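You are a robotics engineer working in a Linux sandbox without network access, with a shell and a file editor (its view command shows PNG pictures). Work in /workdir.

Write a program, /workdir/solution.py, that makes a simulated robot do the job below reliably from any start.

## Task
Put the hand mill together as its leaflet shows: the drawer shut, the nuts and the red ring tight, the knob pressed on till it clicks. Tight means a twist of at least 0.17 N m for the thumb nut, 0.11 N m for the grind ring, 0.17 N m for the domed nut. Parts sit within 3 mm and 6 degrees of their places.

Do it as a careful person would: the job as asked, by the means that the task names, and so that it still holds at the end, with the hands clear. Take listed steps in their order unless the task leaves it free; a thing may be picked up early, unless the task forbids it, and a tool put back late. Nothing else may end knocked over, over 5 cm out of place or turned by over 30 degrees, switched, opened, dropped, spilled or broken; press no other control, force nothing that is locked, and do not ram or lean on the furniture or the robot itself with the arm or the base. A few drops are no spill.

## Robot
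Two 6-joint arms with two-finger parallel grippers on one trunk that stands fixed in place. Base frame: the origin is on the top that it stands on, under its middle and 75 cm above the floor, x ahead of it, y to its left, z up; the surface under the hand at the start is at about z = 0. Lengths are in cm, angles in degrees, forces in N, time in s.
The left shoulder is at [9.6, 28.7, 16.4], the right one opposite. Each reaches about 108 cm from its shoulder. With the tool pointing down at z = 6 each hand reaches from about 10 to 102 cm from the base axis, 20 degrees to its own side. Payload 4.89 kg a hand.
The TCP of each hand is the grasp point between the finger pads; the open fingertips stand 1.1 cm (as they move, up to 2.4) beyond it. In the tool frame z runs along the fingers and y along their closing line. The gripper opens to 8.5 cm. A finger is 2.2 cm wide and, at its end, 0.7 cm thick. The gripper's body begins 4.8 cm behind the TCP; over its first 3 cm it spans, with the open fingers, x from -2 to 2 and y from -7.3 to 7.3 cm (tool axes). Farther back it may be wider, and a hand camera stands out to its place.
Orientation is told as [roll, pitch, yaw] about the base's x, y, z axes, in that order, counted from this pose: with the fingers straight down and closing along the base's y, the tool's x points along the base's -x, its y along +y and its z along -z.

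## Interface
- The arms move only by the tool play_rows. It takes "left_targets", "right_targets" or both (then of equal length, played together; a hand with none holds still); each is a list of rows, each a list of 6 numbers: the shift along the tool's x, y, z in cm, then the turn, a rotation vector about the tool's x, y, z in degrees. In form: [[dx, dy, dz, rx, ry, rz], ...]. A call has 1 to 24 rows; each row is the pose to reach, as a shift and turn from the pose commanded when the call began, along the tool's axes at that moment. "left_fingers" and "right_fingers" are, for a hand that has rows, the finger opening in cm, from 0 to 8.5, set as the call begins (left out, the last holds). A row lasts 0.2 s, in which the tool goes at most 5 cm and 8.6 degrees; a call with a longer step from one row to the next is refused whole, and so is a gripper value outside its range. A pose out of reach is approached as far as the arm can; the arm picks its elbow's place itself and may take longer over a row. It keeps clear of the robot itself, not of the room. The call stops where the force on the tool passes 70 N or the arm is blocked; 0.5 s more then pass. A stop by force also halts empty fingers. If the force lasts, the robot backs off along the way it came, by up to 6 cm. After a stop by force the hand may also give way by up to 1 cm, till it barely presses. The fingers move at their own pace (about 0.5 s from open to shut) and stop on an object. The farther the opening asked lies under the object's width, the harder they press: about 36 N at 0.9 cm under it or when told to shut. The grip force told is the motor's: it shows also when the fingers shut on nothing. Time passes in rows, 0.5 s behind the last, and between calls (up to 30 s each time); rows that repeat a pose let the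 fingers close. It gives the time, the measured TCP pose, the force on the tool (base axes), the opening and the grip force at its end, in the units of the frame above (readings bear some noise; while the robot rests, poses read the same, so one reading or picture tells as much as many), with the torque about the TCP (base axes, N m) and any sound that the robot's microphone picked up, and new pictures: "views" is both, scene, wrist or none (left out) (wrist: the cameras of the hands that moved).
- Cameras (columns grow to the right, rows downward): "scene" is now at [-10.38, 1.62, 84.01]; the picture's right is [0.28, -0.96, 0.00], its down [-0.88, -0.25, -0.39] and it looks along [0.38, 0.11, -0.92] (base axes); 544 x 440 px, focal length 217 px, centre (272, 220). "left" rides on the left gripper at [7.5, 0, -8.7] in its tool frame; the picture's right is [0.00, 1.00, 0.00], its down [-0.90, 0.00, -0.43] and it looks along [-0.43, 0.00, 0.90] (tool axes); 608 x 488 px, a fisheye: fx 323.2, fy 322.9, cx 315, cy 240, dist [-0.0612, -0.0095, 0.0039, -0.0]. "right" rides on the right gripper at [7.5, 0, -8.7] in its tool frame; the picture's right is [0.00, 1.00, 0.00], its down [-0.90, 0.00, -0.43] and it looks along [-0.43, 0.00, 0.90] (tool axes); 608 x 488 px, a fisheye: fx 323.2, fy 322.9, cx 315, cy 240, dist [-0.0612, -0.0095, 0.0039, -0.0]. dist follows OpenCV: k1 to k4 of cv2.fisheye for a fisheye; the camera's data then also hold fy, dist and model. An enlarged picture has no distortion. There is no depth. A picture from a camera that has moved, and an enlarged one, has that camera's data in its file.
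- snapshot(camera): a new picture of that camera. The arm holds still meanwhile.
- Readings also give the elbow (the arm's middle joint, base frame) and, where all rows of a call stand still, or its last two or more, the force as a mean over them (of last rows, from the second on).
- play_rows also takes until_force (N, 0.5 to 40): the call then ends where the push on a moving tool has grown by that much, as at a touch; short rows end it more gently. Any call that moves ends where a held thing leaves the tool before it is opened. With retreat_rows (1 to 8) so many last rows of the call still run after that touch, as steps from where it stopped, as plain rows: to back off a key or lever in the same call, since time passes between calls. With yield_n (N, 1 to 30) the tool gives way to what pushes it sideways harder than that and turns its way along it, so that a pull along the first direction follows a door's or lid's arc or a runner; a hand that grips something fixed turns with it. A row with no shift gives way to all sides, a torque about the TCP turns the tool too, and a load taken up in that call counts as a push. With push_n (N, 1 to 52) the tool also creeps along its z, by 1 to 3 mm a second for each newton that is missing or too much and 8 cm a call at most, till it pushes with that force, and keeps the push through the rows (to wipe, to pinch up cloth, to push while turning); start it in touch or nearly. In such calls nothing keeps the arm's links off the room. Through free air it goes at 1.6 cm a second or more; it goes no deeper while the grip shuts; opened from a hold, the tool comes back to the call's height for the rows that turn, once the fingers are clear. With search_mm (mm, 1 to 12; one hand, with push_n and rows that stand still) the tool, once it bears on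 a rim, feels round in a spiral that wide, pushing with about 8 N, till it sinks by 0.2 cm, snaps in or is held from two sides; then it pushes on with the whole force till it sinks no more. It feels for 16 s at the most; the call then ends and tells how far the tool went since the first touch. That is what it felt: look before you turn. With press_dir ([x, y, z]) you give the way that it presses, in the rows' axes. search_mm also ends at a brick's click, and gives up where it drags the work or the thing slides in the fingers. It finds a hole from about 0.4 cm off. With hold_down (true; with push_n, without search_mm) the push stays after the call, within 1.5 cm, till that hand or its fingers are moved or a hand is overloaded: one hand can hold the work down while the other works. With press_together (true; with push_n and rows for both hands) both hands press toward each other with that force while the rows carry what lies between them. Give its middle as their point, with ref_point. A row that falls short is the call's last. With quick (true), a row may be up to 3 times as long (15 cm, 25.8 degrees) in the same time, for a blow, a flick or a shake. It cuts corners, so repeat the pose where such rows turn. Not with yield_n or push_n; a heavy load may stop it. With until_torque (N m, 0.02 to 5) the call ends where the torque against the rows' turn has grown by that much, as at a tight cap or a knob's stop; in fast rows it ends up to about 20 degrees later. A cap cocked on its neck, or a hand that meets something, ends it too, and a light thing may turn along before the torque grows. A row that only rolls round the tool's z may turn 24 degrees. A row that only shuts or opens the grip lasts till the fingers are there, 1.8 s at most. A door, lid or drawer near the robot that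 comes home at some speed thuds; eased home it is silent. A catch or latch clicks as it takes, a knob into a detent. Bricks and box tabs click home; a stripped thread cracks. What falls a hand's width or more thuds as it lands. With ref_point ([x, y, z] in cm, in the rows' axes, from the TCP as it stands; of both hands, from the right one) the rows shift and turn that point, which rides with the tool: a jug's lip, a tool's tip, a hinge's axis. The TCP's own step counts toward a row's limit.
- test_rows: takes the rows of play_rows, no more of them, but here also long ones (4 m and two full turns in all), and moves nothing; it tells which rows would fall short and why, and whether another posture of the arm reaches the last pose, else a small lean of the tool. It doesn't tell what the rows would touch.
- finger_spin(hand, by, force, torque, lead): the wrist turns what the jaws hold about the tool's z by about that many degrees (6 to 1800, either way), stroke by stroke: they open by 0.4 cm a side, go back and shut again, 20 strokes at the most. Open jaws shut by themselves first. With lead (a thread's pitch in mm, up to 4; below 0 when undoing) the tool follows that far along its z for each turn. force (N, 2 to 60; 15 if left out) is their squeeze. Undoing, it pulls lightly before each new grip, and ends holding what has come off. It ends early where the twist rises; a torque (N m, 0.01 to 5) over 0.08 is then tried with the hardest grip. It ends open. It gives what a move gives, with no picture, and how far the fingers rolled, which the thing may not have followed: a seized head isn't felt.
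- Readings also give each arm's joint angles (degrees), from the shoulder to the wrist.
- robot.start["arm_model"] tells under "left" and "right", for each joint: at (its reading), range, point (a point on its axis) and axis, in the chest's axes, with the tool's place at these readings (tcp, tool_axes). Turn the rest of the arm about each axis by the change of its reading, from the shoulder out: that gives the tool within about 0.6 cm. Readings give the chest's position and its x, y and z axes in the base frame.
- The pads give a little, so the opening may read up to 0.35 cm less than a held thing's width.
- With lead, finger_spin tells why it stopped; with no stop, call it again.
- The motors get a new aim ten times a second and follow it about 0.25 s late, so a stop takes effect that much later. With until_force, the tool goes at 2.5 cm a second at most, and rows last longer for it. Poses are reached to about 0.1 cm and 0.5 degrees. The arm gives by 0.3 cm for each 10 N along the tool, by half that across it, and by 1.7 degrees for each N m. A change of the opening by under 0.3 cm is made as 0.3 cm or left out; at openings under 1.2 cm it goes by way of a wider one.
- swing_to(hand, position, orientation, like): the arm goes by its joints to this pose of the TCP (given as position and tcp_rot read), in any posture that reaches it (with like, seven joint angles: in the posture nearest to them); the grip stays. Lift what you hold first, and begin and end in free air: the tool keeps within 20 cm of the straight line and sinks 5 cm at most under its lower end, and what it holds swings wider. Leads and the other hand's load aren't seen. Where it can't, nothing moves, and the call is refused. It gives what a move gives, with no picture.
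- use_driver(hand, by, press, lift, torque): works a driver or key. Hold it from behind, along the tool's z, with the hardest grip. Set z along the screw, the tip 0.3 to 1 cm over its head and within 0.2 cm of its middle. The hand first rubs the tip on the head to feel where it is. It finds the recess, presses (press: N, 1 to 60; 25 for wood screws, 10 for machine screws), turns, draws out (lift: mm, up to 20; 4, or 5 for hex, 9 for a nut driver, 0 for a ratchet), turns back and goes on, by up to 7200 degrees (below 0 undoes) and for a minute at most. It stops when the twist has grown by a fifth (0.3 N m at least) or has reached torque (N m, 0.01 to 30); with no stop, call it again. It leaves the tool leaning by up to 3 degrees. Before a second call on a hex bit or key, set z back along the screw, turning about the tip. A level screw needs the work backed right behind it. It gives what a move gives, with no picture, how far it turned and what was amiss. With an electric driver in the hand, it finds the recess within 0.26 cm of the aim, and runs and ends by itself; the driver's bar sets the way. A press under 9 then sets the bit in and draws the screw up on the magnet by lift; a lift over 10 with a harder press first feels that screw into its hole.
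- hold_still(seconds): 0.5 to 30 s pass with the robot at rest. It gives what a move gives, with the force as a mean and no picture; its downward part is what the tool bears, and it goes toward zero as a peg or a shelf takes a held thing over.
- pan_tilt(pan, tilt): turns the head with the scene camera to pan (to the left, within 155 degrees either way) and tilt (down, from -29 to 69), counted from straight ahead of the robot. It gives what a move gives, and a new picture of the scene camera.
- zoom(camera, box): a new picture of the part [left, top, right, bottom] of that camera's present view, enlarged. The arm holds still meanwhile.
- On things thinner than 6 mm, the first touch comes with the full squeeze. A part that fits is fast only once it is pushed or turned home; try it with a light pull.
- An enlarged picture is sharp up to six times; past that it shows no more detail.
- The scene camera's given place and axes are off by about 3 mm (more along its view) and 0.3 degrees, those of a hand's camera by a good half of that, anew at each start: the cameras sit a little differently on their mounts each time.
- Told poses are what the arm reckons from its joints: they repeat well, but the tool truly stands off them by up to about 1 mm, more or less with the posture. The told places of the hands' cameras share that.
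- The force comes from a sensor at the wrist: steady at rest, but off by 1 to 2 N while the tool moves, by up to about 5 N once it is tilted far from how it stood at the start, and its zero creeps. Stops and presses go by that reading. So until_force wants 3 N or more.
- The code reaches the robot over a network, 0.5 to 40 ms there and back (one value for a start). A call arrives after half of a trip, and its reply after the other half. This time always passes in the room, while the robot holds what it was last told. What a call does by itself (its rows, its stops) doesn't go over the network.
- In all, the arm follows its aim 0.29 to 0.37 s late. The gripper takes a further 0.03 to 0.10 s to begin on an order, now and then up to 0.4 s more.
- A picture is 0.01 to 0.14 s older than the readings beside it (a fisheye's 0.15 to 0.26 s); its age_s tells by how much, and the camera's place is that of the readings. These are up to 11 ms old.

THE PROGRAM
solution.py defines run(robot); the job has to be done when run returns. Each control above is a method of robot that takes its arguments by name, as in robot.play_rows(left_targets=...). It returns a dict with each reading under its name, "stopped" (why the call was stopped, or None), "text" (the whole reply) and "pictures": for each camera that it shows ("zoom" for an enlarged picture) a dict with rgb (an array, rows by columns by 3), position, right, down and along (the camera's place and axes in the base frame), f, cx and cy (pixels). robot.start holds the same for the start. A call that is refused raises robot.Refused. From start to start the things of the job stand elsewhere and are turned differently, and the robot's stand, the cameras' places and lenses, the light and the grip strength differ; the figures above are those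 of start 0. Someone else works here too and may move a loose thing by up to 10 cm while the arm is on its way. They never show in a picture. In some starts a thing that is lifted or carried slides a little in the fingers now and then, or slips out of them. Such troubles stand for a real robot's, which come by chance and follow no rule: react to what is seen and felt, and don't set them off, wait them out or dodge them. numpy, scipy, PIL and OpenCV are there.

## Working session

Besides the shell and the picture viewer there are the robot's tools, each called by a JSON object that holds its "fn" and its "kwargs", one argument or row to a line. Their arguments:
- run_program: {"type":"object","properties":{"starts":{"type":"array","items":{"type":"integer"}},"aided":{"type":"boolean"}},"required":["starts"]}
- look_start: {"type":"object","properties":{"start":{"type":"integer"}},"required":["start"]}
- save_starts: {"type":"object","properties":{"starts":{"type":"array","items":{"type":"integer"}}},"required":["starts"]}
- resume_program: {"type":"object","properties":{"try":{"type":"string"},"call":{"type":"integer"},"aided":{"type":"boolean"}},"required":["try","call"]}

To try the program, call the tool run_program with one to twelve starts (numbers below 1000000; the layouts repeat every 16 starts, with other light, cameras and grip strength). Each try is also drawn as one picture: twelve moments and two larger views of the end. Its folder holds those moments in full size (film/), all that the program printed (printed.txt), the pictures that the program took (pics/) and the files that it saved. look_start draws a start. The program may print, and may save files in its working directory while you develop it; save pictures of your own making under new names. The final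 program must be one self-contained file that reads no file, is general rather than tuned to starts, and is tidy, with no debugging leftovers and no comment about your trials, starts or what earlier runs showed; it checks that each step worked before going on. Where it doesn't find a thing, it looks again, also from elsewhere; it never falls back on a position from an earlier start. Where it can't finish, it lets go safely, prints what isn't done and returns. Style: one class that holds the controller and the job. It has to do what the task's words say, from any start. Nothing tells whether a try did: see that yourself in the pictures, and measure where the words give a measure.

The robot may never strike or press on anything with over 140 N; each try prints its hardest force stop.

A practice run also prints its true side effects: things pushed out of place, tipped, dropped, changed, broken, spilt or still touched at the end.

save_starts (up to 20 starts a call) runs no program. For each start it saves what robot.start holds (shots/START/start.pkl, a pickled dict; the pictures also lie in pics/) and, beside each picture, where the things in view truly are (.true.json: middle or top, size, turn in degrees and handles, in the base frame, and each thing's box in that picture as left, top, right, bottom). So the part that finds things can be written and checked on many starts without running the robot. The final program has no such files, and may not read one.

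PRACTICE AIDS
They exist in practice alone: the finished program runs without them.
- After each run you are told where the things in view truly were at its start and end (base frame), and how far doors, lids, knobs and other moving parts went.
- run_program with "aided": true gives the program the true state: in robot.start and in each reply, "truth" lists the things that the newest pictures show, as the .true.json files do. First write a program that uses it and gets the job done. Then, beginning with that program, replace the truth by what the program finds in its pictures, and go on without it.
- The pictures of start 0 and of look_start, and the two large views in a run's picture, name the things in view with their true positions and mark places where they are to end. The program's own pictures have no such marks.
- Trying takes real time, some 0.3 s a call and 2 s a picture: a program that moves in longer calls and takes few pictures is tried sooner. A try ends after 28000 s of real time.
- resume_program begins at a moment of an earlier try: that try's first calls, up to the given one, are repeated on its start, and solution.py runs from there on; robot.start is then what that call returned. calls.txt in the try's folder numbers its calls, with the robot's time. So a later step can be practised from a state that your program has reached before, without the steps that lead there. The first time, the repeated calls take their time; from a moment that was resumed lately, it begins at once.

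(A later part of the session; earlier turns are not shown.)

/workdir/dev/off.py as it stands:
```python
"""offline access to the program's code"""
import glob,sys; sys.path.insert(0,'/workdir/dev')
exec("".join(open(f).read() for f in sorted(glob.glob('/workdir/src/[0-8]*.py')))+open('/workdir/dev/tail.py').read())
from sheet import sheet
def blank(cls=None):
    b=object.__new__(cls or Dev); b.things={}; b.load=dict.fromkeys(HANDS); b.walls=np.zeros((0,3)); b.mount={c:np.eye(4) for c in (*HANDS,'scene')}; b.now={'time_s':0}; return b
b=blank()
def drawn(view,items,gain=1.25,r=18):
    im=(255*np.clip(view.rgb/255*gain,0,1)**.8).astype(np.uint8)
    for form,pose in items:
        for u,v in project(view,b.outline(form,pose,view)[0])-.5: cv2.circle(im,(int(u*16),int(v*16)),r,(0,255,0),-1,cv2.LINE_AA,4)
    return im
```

```bash
cd /workdir && cat src/50_mount.py src/60_job.py
```

```text
    # ---------------------------------------------------------------- bringing parts to the mill
    def seats(self, name):
        """The poses, in the case's axes, in which the part may come to rest on the mill."""
        x, height, above, _ = PLACES[name]
        yaw = self.crank_yaw if name in ("crank", "knob") else 0
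        return frame(turn=yaw * Z) @ frame((x, 0, height + above)) @ likenesses(kind_of(name))

    def plan_seat(self, thing, hands=HANDS):
        """A plan to take the part to its place on the mill, or None. Only the spindle is taken however it lies."""
        if tilt_of(thing.pose) > 5 and thing.name != "spindle":
            return None
        steepest = 0 if thing.kind in (*THREADS, "knob") else 180
        goals = self.things["case"].pose @ self.seats(thing.name)
        return self.plan(thing, goals, steepest, hands) or self.plan(thing, goals)

    def find_mill(self, hand, near, key):
        """Looks at the mill from about this tool pose, so that the key point shows, and corrects the mill's pose."""
        case, load = self.things["case"], self.load[hand]
        marks = np.vstack([key + 0.7 * heading(np.arange(0, 360, 45)),
                           carry(case.pose, [(x, y, DECK) for x in (-6.4, 0, 6.4) for y in (-6.4, 0, 6.4)]),
                           carry(case.pose, [(x, 0, POST_TIP) for x in (-POST, POST)])])
        obstacles, other, best, lowest = self.obstacles(), self.body(OTHER[hand]), None, np.inf
        for up, back in itertools.product((0, 3, 6, 10, 15), (0, 3, 6, 9, -3, -6, -9)):
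            pose = shifted(near, up * Z - back * unit(near[:3, 0] * [1, 1, 0]))
            view = Record(**{**vars(self.lens[hand]), "pose": pose @ HAND_CAMERA})
            view.balls = placed(pose, gripper_balls(round(self.opening(hand), 1))[:-8])
            seen = self.in_sight(view, marks, [(load.form, pose @ load.grip, 0.3)] if load else [])
            cost = 3 * (1 - seen[:8].mean()) + 2 * (1 - seen[8:].mean()) + (up + abs(back)) / 25 + self.whim() / 2
            if cost < lowest and self.room(hand, joints_for(hand, [pose]), self.opening(hand), obstacles,
                                           self.carried(hand), other)[0] > 0.8:
                best, lowest = pose, cost
        if best is None:
            raise RuntimeError(f"the {hand} hand has no place to see the mill from")
        self.travel(hand, best)
        self.fit_mill(self.picture(hand, marks))

    def fit_mill(self, view):
        """Corrects the poses of the mill and of the spindle in it by a picture."""
        case, screens = self.things["case"], self.screens("case")
        give, reaches = (0.5, 0.5, 0.03, 0.03, 0.03, 2), (0.9, 0.6, 0.35, 0.2, 0.12, 0.08, 0.06)
        pose, share = self.fit(case.form, flat(case.pose), [view], give, reaches, screens)
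        if share < 0.45:
            poses, screens = [flat(case.pose) @ frame(turn=yaw * Z) for yaw in range(-18, 19, 2)], self.screens("case", *PLACES)
            rough, = self.likeliest(case.form, poses, [view], screens, 0.12, grid_round((0, 0), 2.4, 0.2))
            pose, share = max((pose, share), self.fit(case.form, rough, [view], give, reaches[2:], screens), key=lambda one: one[1])
        self.trace("mill", case, [view], pose, share)
        if share < 0.25:
            self.forget(case)
            raise RuntimeError("the mill is not where it was")
        self.move_case(pose)
        spindle = self.things.get("spindle")
        if spindle and spindle.fitted:
            pose, share = self.fit(spindle.form, spindle.pose, [view], (0.03, 0.03, 0.02, 1.5, 1.5, 0),
                                   (0.6, 0.4, 0.25, 0.15, 0.08, 0.06), self.screens("spindle"), about=0.5 * Z)
            self.trace("tip", spindle, [view], pose, share)
            if share > 0.3:
                spindle.pose = pose

    def find_crank(self, hand):
        """Looks which way the crank points."""
        crank, case = self.things["crank"], self.things["case"]
        view = self.picture(hand, carry(crank.pose, crank.form.corners))
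        poses = [turned(crank.pose, yaw * Z, crank.pose[:3, 3]) for yaw in range(-20, 21)]
        pose, = self.likeliest(crank.form, poses, [view], self.screens("crank"), 0.08)
        pose, share = self.fit(crank.form, pose, [view], (0.05, 0.05, 0.05, 0.3, 0.5, 3), (0.3, 0.2, 0.1, 0.06), self.screens("crank"))
        self.trace("crank", crank, [view], pose, share)
        if share < 0.25:
            raise RuntimeError("the crank is not where it was")
        crank.pose, self.crank_yaw = pose, wrap(yaw_of(pose) - yaw_of(case.pose))

    def settle(self, hand, goal):
        """Lowers the held part to the goal. Where it bears on a rim, it is stirred under a light push, then made
        to feel round for its hole. Returns how far it stays above the goal."""
        left = self.lower(hand, goal)
        for stir, search in ((0.12 * heading(np.arange(0, 720, 60)), {}), ([0 * Z], {"search_mm": 3})):
            if left > 0.28:
                start = self.aim[hand]
                self.play(hand, [*(shifted(start, by) for by in stir), start], push_n=8, **search,
                          press_dir=[float(v) for v in -start[2, :3]])
                self.brief(hand, "felt")
                drift = (self.aim[hand] - start)[:3, 3] * [1, 1, 0]
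                goal, self.way_out[hand] = shifted(goal, drift), self.way_out[hand] + drift
                left = self.lower(hand, goal)
        return left

    def bring(self, name, hands=HANDS):
        """Takes the part and lowers it onto its place on the mill. Returns the hand, which still holds it."""
        thing, plan = self.ready(name, functools.partial(self.plan_seat, hands=hands))
        case, (_, _, above, entry) = self.things["case"], PLACES[name]
        hand, seat = plan.hand, inverse(case.pose) @ plan.put @ inverse(plan.grip.pose)
        self.say("plan", name, hand, "lean", plan.grip.lean, "cost", plan.grip.cost, show(plan.take), show(plan.put))
        self.take(thing, plan)
        for _ in range(3):
            top = shifted(case.pose @ seat, (entry - seat[2, 3]) * Z)
            self.find_mill(hand, shifted(top, 2 * Z) @ inverse(thing.grip), top[:3, 3])
            self.check_hold(hand)
            goal = case.pose @ seat
            if name == "knob":
                self.find_crank(hand)
                goal[:2, 3] = carry(self.things["crank"].pose, (CRANK_ARM, 0, 2))[:2]
            top = shifted(goal, (entry + 0.4 - seat[2, 3]) * Z)
            if entry == SPINDLE_TIP:
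                top[:2, 3] = carry(self.things["spindle"].pose, 12.8 * Z)[:2]
            self.travel(hand, shifted(top, Z) @ inverse(thing.grip))
            self.glide(hand, top @ inverse(thing.grip), 0.5)
            left = self.settle(hand, goal)
            if -(0.9 if name == "knob" else 0.3 if thing.kind in THREADS else 0.3 + above) < left < 0.28:
                return hand
            self.back_out(hand)
        raise RuntimeError(f"the {name} does not go onto its place")

    def leave(self, hand, height):
        """Lets go of the part, which then sits at this height on the mill, and draws back."""
        thing = self.load[hand]
        self.let_go(hand)
        thing.pose, thing.fitted = flat(thing.pose, height), True
        self.back_out(hand)

    def put_on(self, name):
        self.leave(self.bring(name), PLACES[name][1])

    # ---------------------------------------------------------------- the drawer
    def pusher(self, y):
        """The pose in which the corner of the shut fingers stands at this y before the case, at the drawer's knob."""
        case = self.things["case"].pose
        return hand_pose(carry(case, (0, y, FLOOR + 1.8)), yaw_of(case) + 90, -20) @ frame((1.05, 0, -2.3))

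    def pushing_hand(self):
        """A hand that has room to push the drawer shut, or None."""
        for hand in sorted(HANDS, key=self.is_parked):
            joints = joints_for(hand, [self.pusher(y) for y in (-14, -11, -8)])
            if self.room(hand, joints, 0, self.obstacles(["drawer"]), None, self.parked(OTHER[hand])[1]).min() > 0.3:
                return hand
        return None

    def plan_drawer(self, drawer):
        """A plan to take the drawer and slide it into the case, or None."""
        case = self.things["case"].pose
        plan = self.plan(drawer, case @ frame((0, -5.2, FLOOR + 0.12))[None])
        if plan:
            joints = joints_for(plan.hand, [shifted(plan.put, -back * case[:3, 1]) for back in (3.4, 6.8)])
            if self.room(plan.hand, joints, 0.4, self.obstacles(["drawer"]), None, self.parked(OTHER[plan.hand])[1]).min() > 0.3:
                return plan
        return None

    def insert_drawer(self):
        """Carries the drawer by a side wall as far into the case as the fingers allow."""
        drawer, plan = self.ready("drawer", self.plan_drawer)
        hand, case = plan.hand, self.things["case"]
        self.say("plan drawer", hand, "lean", plan.grip.lean, show(plan.take), show(plan.put))

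        def at(y, up=0):
            return case.pose @ frame((0, y, FLOOR + 0.12 + up)) @ inverse(drawer.grip)
        self.take(drawer, plan)
        for _ in range(3):
            self.find_mill(hand, at(-12, 8), carry(case.pose, (0, -6.4, DECK)))
            self.travel(hand, at(-12))
            self.check_hold(hand)
            self.glide(hand, at(-12))
            for _ in range(4):
                self.glide(hand, at(-5.2), 0.3, until_force=4)
                self.brief(hand, "drawer in")
                self.fit_mill(self.picture(hand, carry(case.pose, case.form.corners)))
                if gap(self.tool(hand), at(-5.2))[0] < 0.4 and self.holds(hand):
                    self.let_go(hand, 1.2)
                    drawer.fitted = True
                    self.nudge(hand, 10 * Z, 2)
                    self.way_out[hand] = None
                    return
            self.back_out(hand)
        raise RuntimeError("the drawer does not go into the case")

    def drawer_gap(self, hand):
        """Looks how far the drawer stands out of its shut place."""
        drawer, case = self.things["drawer"], self.things["case"]
        self.find_mill(hand, shifted(self.pusher(-14), 6 * Z), carry(case.pose, (0, -6.4, 3)))
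        poses = [case.pose @ DRAWER_SHUT @ frame(-out * Y) for out in np.arange(0, 6.5, 0.1)]
        view = self.picture(hand, carry(case.pose, [(x, y, z) for x in (-6, 6) for y in (-13, -5) for z in (0, 6)]))
        scores = [self.agreement(drawer.form, pose, [view], self.screens("drawer"), 0.05)[0] for pose in poses]
        self.trace("drawer gap", drawer, [view], poses[np.argmax(scores)], max(scores))
        drawer.pose = poses[np.argmax(scores)]
        return np.argmax(scores) * 0.1

    def shut_drawer(self):
        """Pushes the drawer by its knob till it is seen to be shut."""
        hand = self.pushing_hand()
        if hand is None:
            raise RuntimeError("there is no room to push the drawer")
        self.park(OTHER[hand])
        for _ in range(3):
            out = self.drawer_gap(hand)
            if out < 0.15:
                return
            self.travel(hand, self.pusher(-8.5 - out), 0)
            self.glide(hand, self.pusher(-7.6), 0.3, until_force=8)
            self.glide(hand, self.pusher(-6.75), 0.1, until_force=8)
            self.brief(hand, "pushed")
            self.things["drawer"].pose = self.things["case"].pose @ DRAWER_SHUT
            self.back_out(hand)
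        raise RuntimeError("the drawer does not shut")

    # ---------------------------------------------------------------- a place for the mill
    def blockers(self, poses):
        """For each loose part: whether it is in the way of the case at these poses, or of the drawer's lane."""
        moved, blockers = np.abs(poses - self.things["case"].pose).max((1, 2)) > 0, {}
        for name in filter(self.things.__contains__, CLARITY):
            thing = self.things[name]
            beside, before = bay_gaps(poses, carry(thing.pose, load_balls(thing.kind)[:, :3])).min(-1)
            blockers[name] = moved & (beside < 1.3) | (before < 1.0) & (name != "drawer")
        return blockers

    def case_spots(self):
        """Poses in which the case could be worked on, the handiest first; as a rule that is where it stands."""
        case = self.things["case"].pose
        poses = np.array([case, *(frame(place, (yaw_of(case) + yaw) * Z)
                                  for place in self.work_places(1.5) for yaw in range(0, 360, 15))])
        fixed = self.standing(["case", *CLARITY])
        beside, before = np.hstack([bay_gaps(part, fixed).min(-1) for part in np.array_split(poses, 50)])
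        changes = np.linalg.norm((poses - case)[:, :2, [0, 3]], axis=1) @ (0.8, 1 / 30)
        costs = (np.linalg.norm(poses[:, :2, 3] - (36, 8), axis=1) / 6 + changes + sum(self.blockers(poses).values())
                 - np.minimum(beside, 4) / 4 - np.minimum(before, 3) / 4)
        costs[0], beside[0] = -np.inf, np.inf
        shoulders = np.linalg.norm(poses[:, None, :2, 3] - BASES[:, :2], axis=-1).min(1)
        costs[(beside < 1.3) | (before < 0.7) | (shoulders < 26)] = np.inf
        while costs.min() < np.inf:
            best = costs.argmin()
            yield poses[best] if best else case
            costs[np.abs(poses - poses[best])[:, :2, [0, 3]].max(1) @ (8, 1) < 4.5] = np.inf

    def imagine(self, thing, plan):
        """Supposes that the plan, if there is one, has been carried out."""
        if plan:
            thing.pose = plan.put @ inverse(plan.grip.pose)
        return plan

    def hitches(self):
        """Goes through the job in thought, and names each step for which there would be no room."""
        if not (self.pushing_hand() and self.choose_crank_yaw()):
            yield from ("drawer", "dome")
        for name in filter(self.things.__contains__, ["drawer", *PLACES]):
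            thing, planner = self.things[name], self.plan_drawer if name == "drawer" else self.plan_seat
            if not (planner(thing) or self.imagine(thing, self.plan_aside(thing)) and (tilt_of(thing.pose) > 5 or planner(thing))):
                yield name
            thing.pose = self.bay @ (DRAWER_SHUT if name == "drawer" else self.seats(name)[0])
            if thing.kind in THREADS and not self.screwing_hands(name):
                yield name

    def rehearse(self, pose, most):
        """The moves that clear the way and bring the case to the pose, and how many hitches would remain."""
        real, self.things = self.things, {name: Record(**vars(thing)) for name, thing in self.things.items()}
        self.bay, case = pose, self.things["case"]
        moves = [(name, self.imagine(self.things[name], self.plan_aside(self.things[name])))
                 for name, blocks in self.blockers(pose[None]).items() if blocks[0]]
        if pose is not case.pose:
            moves.append(("case", self.imagine(case, self.plan(case, pose[None], 0))))
        hitches = list(itertools.islice(self.hitches(), most)) if all(plan for _, plan in moves) else [None] * most
        self.say("spot", show(pose), [(name, bool(plan)) for name, plan in moves], hitches[:3])
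        self.things, self.bay = real, None
        return moves, len(hitches)

    def make_room(self):
        """Finds a place for the mill with room for every step, and moves what has to be moved for that."""
        for name in ("drawer", *self.last_seen):
            self.located(name)
        best, fewest = None, 4
        for pose in itertools.islice(self.case_spots(), 14):
            moves, hitches = self.rehearse(pose, fewest)
            if hitches < fewest:
                best, fewest = moves, hitches
            if not fewest:
                break
        if best is None:
            raise RuntimeError("there is no room to work on the mill")
        for name, plan in best:
            self.shift(self.things[name], plan)
        self.bay = self.things["case"].pose
        if best:
            self.search_table()

    def regain_mill(self):
        """Finds the mill again after it has been moved."""
        views, case = self.overview(15, 66), self.things["case"]
        mill = {name: self.things.pop(name) for name, thing in list(self.things.items()) if thing.fitted}
        poses = self.candidates("case", views, [self.last_seen.pop("case")], 14)
        self.things.update(mill)
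        for pose in poses[:1]:
            self.move_case(frame(pose[:3, 3], (yaw_of(case.pose) + wrap(yaw_of(pose) - yaw_of(case.pose), 90)) * Z))

    # ---------------------------------------------------------------- the job
    def recover(self):
        """Backs both hands out of the work, and sets down what they still hold."""
        for hand in HANDS:
            thing, self.aim[hand] = self.load[hand], self.tool(hand)
            if thing:
                self.set_fingers(hand, 0)
            if thing and not self.holds(hand):
                self.let_go(hand)
                self.forget(thing)
            elif not thing and self.way_out[hand] is not None:
                self.set_fingers(hand, self.opening(hand) + 0.8)
            self.back_out(hand)
        for hand, thing in self.load.items():
            if thing:
                self.set_down(hand, thing.home)
                self.forget(thing)
        if "case" in self.last_seen:
            self.regain_mill()

    def attempt(self, step, *arguments):
        """Does a step, recovering from what goes wrong and trying again. Returns the last trouble if it never works."""
        trouble = None
        for self.failures in range(7):
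            try:
                if trouble:
                    self.recover()
                step(*arguments)
                return None
            except (RuntimeError, self.robot.Refused) as error:
                trouble = error
                print(f"trying again: {trouble}")
        return trouble

    def build(self):
        steps = [("find the workplace", self.find_workplace), ("find the parts", self.search_table),
                 ("make room", self.make_room), ("put the drawer in", self.insert_drawer), ("shut the drawer", self.shut_drawer),
                 *((f"put the {name} in", self.put_on, name) for name in ("spindle", "cone", "burr", "hopper", "bridge")),
                 *((f"screw the {name} tight", self.fasten, name) for name in ("first nut", "second nut", "ring")),
                 *((f"put the {name} on", self.put_on, name) for name in ("spring", "collar")),
                 ("put the crank on", self.fit_crank), ("screw the domed nut tight", self.fasten_dome),
                 ("press the knob on", self.press_knob), ("set the crank along the bridge", self.turn_crank),
                 ("see that the drawer is shut", self.shut_drawer)]
        for number, (_, *step) in enumerate(steps):
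            if self.skip(number, steps[number][0]): continue
            if trouble := self.attempt(*step):
                print(f"Stopped because {trouble}. Not done: {'; '.join(step[0] for step in steps[number:])}.")
                self.attempt(self.recover)
                break
        else:
            print("The hand mill is put together.")
        for hand in HANDS:
            self.attempt(self.park, hand)
```

```bash
cd /workdir && cat src/55_screw.py; cat dev/hold.py; cat dev/e8.py; cat dev/tail.py
```

```text
    # ---------------------------------------------------------------- threads
    def roll(self, hand, degrees, step, fingers=None, wait=0, **options):
        """Turns the tool about its own axis, clockwise from above, after the fingers have had so many rows."""
        start, count = self.aim[hand], int(abs(degrees) / step) + 1
        turns = [start @ frame(turn=degrees * (k + 1) / count * Z) for k in range(count)]
        return self.play(hand, [start] * wait + turns, fingers, **options)

    def twist(self, hand):
        return self.now[hand + "_ft_torque"][2]

    def sweep(self, hand, name, other):
        """The widest stroke that the hand can make on a threaded part, with the other arm's balls where they are:
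        the yaw at which it begins and its span; or None."""
        kind, yaws = kind_of(name), np.arange(0, 360, 10)
        place = carry(self.things["case"].pose, (PLACES[name][0], 0, PLACES[name][1] + 0.5 + fingertip(BANDS[kind][1])))
        obstacles, free = self.obstacles([name, "crank"]), True
        for up in (2.5, 0):
            joints = joints_for(hand, [hand_pose(place + up * Z, yaw) for yaw in yaws])
            free &= self.room(hand, joints, BANDS[kind][1] + 0.8, obstacles, None, other) > 0.25
        for half in range(8, 2, -1):
            fits = np.all([np.roll(free, k) for k in range(-half, half + 1)], 0)
            if fits.any():
                return yaws[fits][np.abs(joints[fits, 5]).argmin()] + 10 * half, 20 * half
        return None

    def screw(self, hand, thing, start, span):
        """Runs a part that rests on its thread down to its seat, stroke by stroke, and tightens it."""
        (pitch, tight), (_, seat, above, _) = THREADS[thing.kind], PLACES[thing.name]
        width, height, turned_by = BANDS[thing.kind][1], thing.pose[2, 3], 0
        expected = max(height - seat, 0) / pitch * 360
        first = hand_pose(thing.pose[:3, 3] + (0.5 + fingertip(width)) * Z, start)
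        self.travel(hand, shifted(first, 2.5 * Z), width + 0.8)
        self.glide(hand, first, 0.8)
        while turned_by < expected + 900:
            top = self.aim[hand]
            stopped = self.roll(hand, span, 9 if turned_by + span > expected - 200 else 23, 0, 3, until_torque=0.08)
            if self.opening(hand) < width - 0.4:
                self.forget(thing)
                raise RuntimeError(f"the {thing.name} has left its thread")
            done = turn_of(inverse(top) @ self.aim[hand])[2]
            turned_by += done
            self.brief(hand, f"stroke {turned_by:.0f}")
            self.roll(hand, -done, 23, width + 0.8, 3 if stopped else 2)
            thing.pose[2, 3] = max(height - turned_by / 360 * pitch, seat)
            if stopped and (felt := self.tighten(hand, width, span, tight)):
                self.say("tight", thing.name, turned_by / 360, felt)
                if turned_by < expected - 540:
                    self.undo(hand, thing, span, turned_by + 360)
                    raise RuntimeError(f"the {thing.name} has jammed on its thread")
                thing.pose[2, 3] = seat
                self.back_out(hand)
                return
            if height - thing.pose[2, 3] - (first[2, 3] - self.aim[hand][2, 3]) > 0.1:
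                self.glide(hand, shifted(first, (thing.pose[2, 3] - height) * Z))
        thing.fitted, thing.pose[2, 3] = False, seat + above
        raise RuntimeError(f"the {thing.name} does not take its thread")

    def tighten(self, hand, width, span, tight):
        """Turns on in small steps till the twist is well over what counts as tight, then opens and turns back.
        Returns the greatest twist felt if that was enough."""
        top, zero, felt = self.aim[hand], self.twist(hand), [0.0]
        self.set_fingers(hand, 0)
        while 4 * len(felt) < min(span, 64) and max(felt) < tight + 0.07 and (len(felt) < 7 or max(felt) > 0.05):
            self.roll(hand, 4, 5)
            felt.append(self.twist(hand) - zero)
        self.say("felt", np.array(felt), zero)
        self.roll(hand, -turn_of(inverse(top) @ self.aim[hand])[2], 23, width + 0.8, 4)
        return max(felt) if max(felt) > tight + 0.025 else None

    def undo(self, hand, thing, span, degrees):
        """Unscrews a part, which then lies loose on its thread."""
        for _ in range(int(degrees / span) + 1):
            self.roll(hand, span, 23, BANDS[thing.kind][1] + 0.8, 2)
            self.roll(hand, -span, 12, 0, 3)
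        thing.fitted, thing.pose[2, 3] = False, sum(PLACES[thing.name][1:3])

    def start_thread(self, name, hands):
        """Sets the part on its thread unless it is there, and has one of these hands see where it sits."""
        case, (x, seat, above, entry) = self.things["case"], PLACES[name]
        if not (name in self.things and self.things[name].fitted):
            hand = self.bring(name, hands)
            self.leave(hand, seat + above)
            if hand in hands:
                return hand
        hand, thing = hands[0], self.things[name]
        self.park(OTHER[hand])
        start, span = self.sweep(hand, name, self.body(OTHER[hand]))
        self.find_mill(hand, hand_pose(carry(case.pose, (x, 0, entry + 5)), start - span / 2), carry(case.pose, (x, 0, entry)))
        thing.pose = case.pose @ frame((x, 0, thing.pose[2, 3]))
        return hand

    def screwing_hands(self, name):
        return [hand for hand in HANDS if self.sweep(hand, name, self.parked(OTHER[hand])[1])]

    def fasten(self, name):
        """Puts a thumb nut or the ring on and screws it tight."""
        hands = self.screwing_hands(name)
        if not hands:
            raise RuntimeError(f"there is no room to turn the {name}")
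        hand = self.start_thread(name, hands)
        self.screw(hand, self.things[name], *self.sweep(hand, name, self.parked(OTHER[hand])[1]))

    # ---------------------------------------------------------------- the crank, its nut and its knob
    def cages(self, crank_yaw):
        """The ways for one hand to keep the crank from turning, its fingers on both sides of the crank's end,
        while the other turns the domed nut; the roomiest first."""
        case, obstacles, ways = self.things["case"].pose, self.obstacles(["crank", "dome"]), []
        yaw = yaw_of(case) + crank_yaw
        end = carry(case, PLACES["crank"][1] * Z) + 7.6 * heading(yaw)
        for hand, lean in itertools.product(HANDS, (-60, 60, -45, -75, 75, 90, -90)):
            pose = hand_pose(end, yaw + 180 * (lean < 0), lean) @ frame((1.0 - fingertip(2.6)) * Z)
            joints = joints_for(OTHER[hand], [pose, pose @ frame(-5 * Z)])
            if self.room(OTHER[hand], joints, 2.6, obstacles).min() > 0.8 and strain(joints).max() < 1.2:
                arm = np.vstack([placed(pose, gripper_balls(2.6)), arm_at(OTHER[hand], joints[0])[1]])
                if stroke := self.sweep(hand, "dome", arm):
                    cost = strain(joints[0]) + (160 - stroke[1]) / 60 + abs(abs(lean) - 60) / 60 + self.whim()
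                    ways.append(Record(hand=hand, pose=pose, stroke=stroke, cost=cost))
        return sorted(ways, key=lambda way: way.cost)

    def choose_crank_yaw(self):
        """Picks a direction for the crank in which it can be held; over a corner of the case if possible,
        so that the push on the knob does not tip the mill. Returns whether there is one."""
        options = [(way.cost + abs(yaw) / 180 + 1.5 * (yaw % 90 == 0), yaw)
                   for yaw in range(-135, 181, 45) for way in self.cages(yaw)[:1]]
        self.crank_yaw = min(options, default=(0, 0))[1]
        return bool(options)

    def square_spindle(self):
        """Turns the spindle's square to suit the crank, by shutting the fingers on it. Where they meet
        its corners, they try from another side."""
        case = self.things["case"]
        for hand in sorted(HANDS, key=self.is_parked):
            place = carry(case.pose, (PLACES["spindle"][1] + 11.05 + fingertip(0.7)) * Z)
            poses = np.array([hand_pose(place, yaw_of(case.pose) + self.crank_yaw + yaw) for yaw in range(0, 360, 90)])
            pose, _ = self.station(hand, poses, 0.7, 2.0, self.obstacles(["collar"]), np.inf)
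            if pose is not None:
                self.park(OTHER[hand])
                pose = inverse(case.pose) @ pose
                self.find_mill(hand, shifted(case.pose @ pose, 5 * Z), carry(case.pose, SPINDLE_TIP * Z))
                self.travel(hand, shifted(case.pose @ pose, 3 * Z), 2.0)
                self.glide(hand, case.pose @ pose, 1.0)
                for turn in (0, 30, -30, 45):
                    self.roll(hand, turn, 15)
                    self.roll(hand, -turn, 8, 0.45, 5)
                    flats = 0.62 < self.opening(hand) < 0.78
                    self.brief(hand, "square")
                    self.set_fingers(hand, 2.0)
                    if flats:
                        self.back_out(hand)
                        return
        raise RuntimeError("the spindle's square cannot be set")

    def fit_crank(self):
        self.choose_crank_yaw()
        self.say("crank yaw", self.crank_yaw)
        self.square_spindle()
        self.put_on("crank")

    def fasten_dome(self):
        """Screws the domed nut tight while the other hand keeps the crank from turning."""
        ways = self.cages(self.crank_yaw)
        if not ways:
            raise RuntimeError("there is no room to hold the crank")
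        hand = self.start_thread("dome", [ways[0].hand])
        holder, dome = OTHER[hand], self.things["dome"]
        self.find_crank(hand)
        self.park(hand)
        for way in self.cages(self.crank_yaw):
            if way.hand == hand and self.travel(holder, way.pose @ frame(-5 * Z), 2.6, needed=False):
                if self.glide(holder, way.pose, 1.0, until_force=8):
                    raise RuntimeError("the fingers met the crank")
                self.screw(hand, dome, *way.stroke)
                self.park(hand)
                self.back_out(holder)
                self.park(holder)
                return
        raise RuntimeError("the other hand does not get to the crank")

    def press_knob(self):
        """Sets the knob on the crank's pin and presses till it clicks."""
        hand = self.bring("knob")
        self.heard, zero = "", self.force(hand)[2]
        for _ in range(25):
            self.nudge(hand, -0.12 * Z)
            self.brief(hand, "press")
            if self.heard or self.force(hand)[2] - zero > 32:
                break
        if not any(sound in self.heard for sound in ("snap", "click")):
            raise RuntimeError("the knob does not click")
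        knob = self.load[hand]
        self.nudge(hand, (PLACES["knob"][1] - 0.5 - (self.tool(hand) @ knob.grip)[2, 3]) * Z, 0.2)
        self.leave(hand, PLACES["knob"][1])

    def turn_crank(self):
        """Turns the crank by its knob to lie along the bridge, as the leaflet draws it."""
        case, crank, knob = (self.things[name] for name in ("case", "crank", "knob"))
        width, obstacles = BANDS["knob"][1] + 0.35, self.obstacles(["crank", "knob"])

        def arc(side):
            count = int(abs(self.crank_yaw) / 6) + 2
            return [hand_pose(carry(case.pose, CRANK_ARM * heading(yaw) + (18.2 + fingertip(width)) * Z), yaw_of(case.pose) + yaw + side)
                    for yaw in np.linspace(self.crank_yaw, -np.sign(self.crank_yaw) * 1.3, count)]
        for hand, side in itertools.product(sorted(HANDS, key=self.is_parked), (0, 180)):
            joints = joints_for(hand, arc(side))
            if self.room(hand, joints, width, obstacles, None, self.parked(OTHER[hand])[1]).min() > 0.5 and np.ptp(joints[:, 5]) < 200:
                self.park(OTHER[hand])
                self.travel(hand, shifted(arc(side)[0], 3.5 * Z), width + 1.2)
                self.glide(hand, arc(side)[0], 0.8, until_force=8)
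                self.set_fingers(hand, width)
                self.play(hand, [*arc(side), arc(side)[-1]])
                self.set_fingers(hand, width + 1.2)
                self.nudge(hand, 5 * Z, 1.5)
                for thing in (crank, knob):
                    thing.pose = turned(thing.pose, -self.crank_yaw * Z, case.pose[:3, 3])
                self.crank_yaw, self.way_out[hand] = 0, None
                return
"""in-hand fit on saved views"""
exec(open('/workdir/dev/off.py').read())
def old(thing,view,start):
    give = (0.2, 0.02, 0.05, 0.1, 0.3 if thing.form.size < 2 else 2, 0 if thing.kind in BANDS else 0.5)
    if thing.kind in ("case", "drawer"): give = (0.2, 0.1, 0.1, 3, 3, 2)
    return b.fit(thing.form,start,[view],give,(0.3, 0.2, 0.1, 0.06, 0.05),axes=view.tool[:3,:3],about=thing.pinch)
def new(thing,view,start):
    size=thing.form.size; axes=view.tool[:3,:3]
    give = (0.2, 0.02, ZG, 0.1, 0.3 if size < 2 else 3, 0 if thing.kind in BANDS else 0.5)
    if thing.kind in ("case", "drawer"): give = (0.2, 0.1, 0.1, 3, 3, 2)
    fits=[b.fit(thing.form,start,[view],give,(0.3, 0.2, 0.1, 0.06, 0.05),axes=axes,about=thing.pinch)]
    poses=[turned(start,t*axes[:,1],carry(start,thing.pinch)) for t in (range(-14,15,2) if size>2 else (0,))]
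    shifts=grid_round((0,0),(.4,.4),.08)[:,[0,2,1]]@axes.T
    rough,=b.likeliest(thing.form,poses,[view],[],.03,shifts)
    p,s=b.fit(thing.form,rough,[view],give,(0.1, 0.06, 0.05),axes=axes,about=thing.pinch)
    return (p,s) if s>fits[0][1]+.1 else fits[0]
ZG=float(os.environ.get('ZG',.05)); R={}
for i,f in enumerate(sorted(glob.glob('/workdir/runs/04*/dbg/*in_hand*.pkl'))):
    if i%2!=int(sys.argv[1]): continue
    d=pickle.load(open(f,'rb')); v=d['views'][0]; v.held={}; th=new_thing(d['name'],d['before']); k=th.kind
    T=[t for t in d['truth'] or [] if KIND.get(t['name'])==k]
    if not T: continue
    c=carry(d['before'],th.form.middle); t=min(T,key=lambda t:np.linalg.norm(t['centre']-c))
    if np.linalg.norm(t['centre']-c)>1: continue
    th.pinch=carry(inverse(d['before'])@v.tool,(0,0,1.9)); row=[]
    for fn in (old,new):
        p,s=fn(th,v,d['before']); row.append((t['centre']-carry(p,th.form.middle),tilt_of(p),s))
    R.setdefault(k,[]).append([np.r_[np.linalg.norm(r[0][:2]),abs(r[0][2])] for r in row])
    if np.abs(row[0][0]-row[1][0]).max()>.08 or abs(row[0][1]-row[1][1])>1.5 or t['tilt']%180>3: print(f[19:25],f[30:33],k,'true tilt',t['tilt'],*[f"{e} t{a:.1f} s{s:.2f} |" for e,a,s in row])
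print({k:np.sqrt(np.mean(np.square(r),0)).round(2).tolist() for k,r in R.items()})
def logged(b):
    out, sys.stdout = sys.stdout, open("log.txt", "w")
    try: b.build()
    except Exception: traceback.print_exc(file=sys.stdout)
    b.say("END"); sys.stdout.close(); sys.stdout = out
    print("".join(l[:110].rstrip() + "\n" for l in open("log.txt") if l.startswith(("trying", "Stopped", "The hand", "Traceback")) or "Error" in l)[-900:])
def run(robot): logged(Dev(robot))


# ======================= development only
import sys, os, pickle, json, time, traceback
sys.path.insert(0, "/workdir/dev")
np.set_printoptions(suppress=True, linewidth=200, precision=2)
KIND = {"mill case": "case", "grounds drawer": "drawer", "mill spindle": "spindle", "cone burr": "cone", "ring burr": "burr", "bean hopper": "hopper", "bearing bridge": "bridge", "mill spring": "spring", "mill crank": "crank", "thumb nut": "nut", "grind ring": "ring", "domed nut": "dome", "crank knob": "knob", "spring collar": "collar", "mill parts board": "board"}
def truth_pose(t):
    k = KIND[t["name"]]; yaw = t["yaw"]
    p = frame(turn=yaw * Z); p[:3, 3] = np.array(t["centre"]) - p[:3, :3] @ SHAPES[k].middle
    p[2, 3] = t["foot_top_z"][0]
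    return p
def show(pose):
    return f"[{pose[0,3]:.2f} {pose[1,3]:.2f} {pose[2,3]:.2f} y{yaw_of(pose):.1f} t{angle(pose[:3,2],Z):.1f}]"
class Dev(MillBuilder):
    count = 0; shots = 0; t0 = time.time()
    def call(self, control, **a):
        r = MillBuilder.call(self, control, **a); self.count += 1
        if "truth" in r and r.get("pictures"): self.truth = r["truth"]
        if r["stopped"] and "as was asked" not in r["stopped"]: print("  STOP", self.count, control, r["stopped"][:200])
        for l in r["text"].splitlines():
            if l.startswith("heard") or "out of reach" in l or "short" in l: print("  NOTE", self.count, l[:200])
        return r
    def say(self, *a): print(f"#{self.count} {self.now['time_s']:.0f}s/{time.time()-self.t0:.0f}", *a, flush=True)
    def brief(self, h, tag=""):
        r = self.now
        extra = [l for l in r["text"].split("\n") if not l.startswith(("left_", "right_", "chest", "head", "time_s")) and "joints allow" not in l]
        self.say(tag, r[h + "_position"], r[h + "_tcp_rot"], "F", r[h + "_ft_force"], "T", r[h + "_ft_torque"], "o", r[h + "_opening"], r[h + "_grasp_force"], *extra)
    def draw(self, view, items, tag):
        im = (255 * np.clip(view.rgb / 255 * 1.2, 0, 1) ** .8).astype(np.uint8)
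        for form, pose, screens in items:
            P, _ = self.outline(form, pose, view, screens)
            for u, v in project(view, P) - .5: cv2.circle(im, (int(u * 16), int(v * 16)), 18, (0, 255, 0), -1, cv2.LINE_AA, 4)
        self.shots += 1; os.makedirs("dbg", exist_ok=True)
        cv2.imwrite(f"dbg/{self.shots:03d}_{self.count}_{tag.replace(' ', '_')}.jpg", im[:, :, ::-1])
    def trace(self, tag, thing, views, pose, share, before=None, axes=np.eye(4), form=None):
        before = thing.pose if before is None else before
        self.say(tag, thing.name, show(pose), f"share {share:.2f} moved", (pose[:3, 3] - before[:3, 3]) @ axes[:3, :3], turn_of(pose @ inverse(before)) @ axes[:3, :3], self.nearest_truth(thing.kind, pose))
        for v in views: self.draw(v, [(form or thing.form, pose, self.screens(thing.name))], tag + " " + thing.name)
        self.keep(tag + " " + thing.name, views, name=thing.name, pose=pose, before=before, truth=getattr(self, "truth", None))
    def tell(self, *names, camera="scene"):
        self.call("snapshot", camera=camera)
        for t in self.truth:
            if KIND.get(t["name"]) in names: print("     truth", KIND[t["name"]], t["centre"], t["yaw"], t["tilt"], t["foot_top_z"])
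    def seed(self, start):
        T = json.load(open(f"/workdir/dev/truth/{start % 16}.json")); walls = []
        for t in T:
            k = KIND.get(t["name"])
            if k:
                n = k if k != "nut" else "second nut" if "first nut" in self.things else "first nut"
                self.things[n] = new_thing(n, truth_pose(t))
            if t["name"] == "hand mill leaflet": self.things["leaflet"] = new_thing("leaflet", resting("leaflet", tilts_of("leaflet")[0], t["yaw"] + 90, (t["centre"][0] - 2.0, t["centre"][1], 0)))
        self.fence()
    def keep(self, tag, views, **more):
        self.shots += 1; os.makedirs("dbg", exist_ok=True)
        if KEEP: pickle.dump(dict(tag=tag, views=[Record(**{**vars(v), "layers": {}}) for v in views], things={n: t.pose for n, t in self.things.items() if t.grip is None}, **more), open(f"dbg/{self.shots:03d}_{tag.replace(' ', '_')}.pkl", "wb"))
    def nearest_truth(self, kind, pose):
        c = carry(pose, SHAPES[kind].middle); T = [t for t in getattr(self, "truth", []) if KIND.get(t["name"]) == kind]
        if not T: return ""
        t = min(T, key=lambda t: np.linalg.norm(t["centre"] - c)); return f"| true err {np.array(t['centre']) - c} yaw {t['yaw']:.0f} tilt {t['tilt']}"
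    def judge(self, name, views, guess, f):
        self.say("judge", name, len(views), views[0].camera[0], show(f.pose), f"score {f.score:.2f} lead {f.lead:.2f} colour {f.colour:.2f}", self.nearest_truth(kind_of(name), f.pose))
        for v in views[-2 if len(views) == 2 else -1:]: self.draw(v, [(SHAPES[kind_of(name)], f.pose, self.screens(name))], "judge " + name)
        self.keep("judge " + name, views, name=name, guess=guess, found=f, truth=getattr(self, "truth", None))
    first = 0; last = 99
    def skip(self, number, what):
        if not self.first <= number <= self.last: return True
        self.save(str(number)); self.say("STEP", number, what)
    def save(self, tag):
        state = {k: v for k, v in self.__dict__.items() if k not in ("robot", "now", "truth", "first", "last", "t0")}; state["lens"] = {k: Record(**{**vars(v), "layers": {}}) for k, v in self.lens.items()}
        pickle.dump(state, open(f"state_{tag}.pkl", "wb"))
    def restore(self, path):
        self.__dict__.update(pickle.load(open("/workdir/runs/" + path, "rb")))
        for t in self.things.values(): t.form = SHAPES[t.kind]
        for h in HANDS: self.aim[h] = between(self.tool(h), self.aim[h], 1.0) if gap(self.tool(h), self.aim[h])[0] < .15 else self.tool(h)
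def revive(robot, path):
    if "pictures" not in robot.start or len(robot.start["pictures"]) < 3: robot.start["pictures"] = {}
    if "left_position" not in robot.start: robot.start.update(robot.hold_still(seconds=0.5)); robot.start["pictures"] = {}
    b = Dev(robot); b.restore(path); return b
def which(robot):
    T = [t for t in robot.start["truth"] if t["name"] in KIND]
    for s in range(16):
        U = json.load(open(f"/workdir/dev/truth/{s}.json"))
        if all(any(u["name"] == t["name"] and np.abs(np.subtract(u["centre"], t["centre"])).max() < .35 for u in U) for t in T): return s
KEEP = True
```

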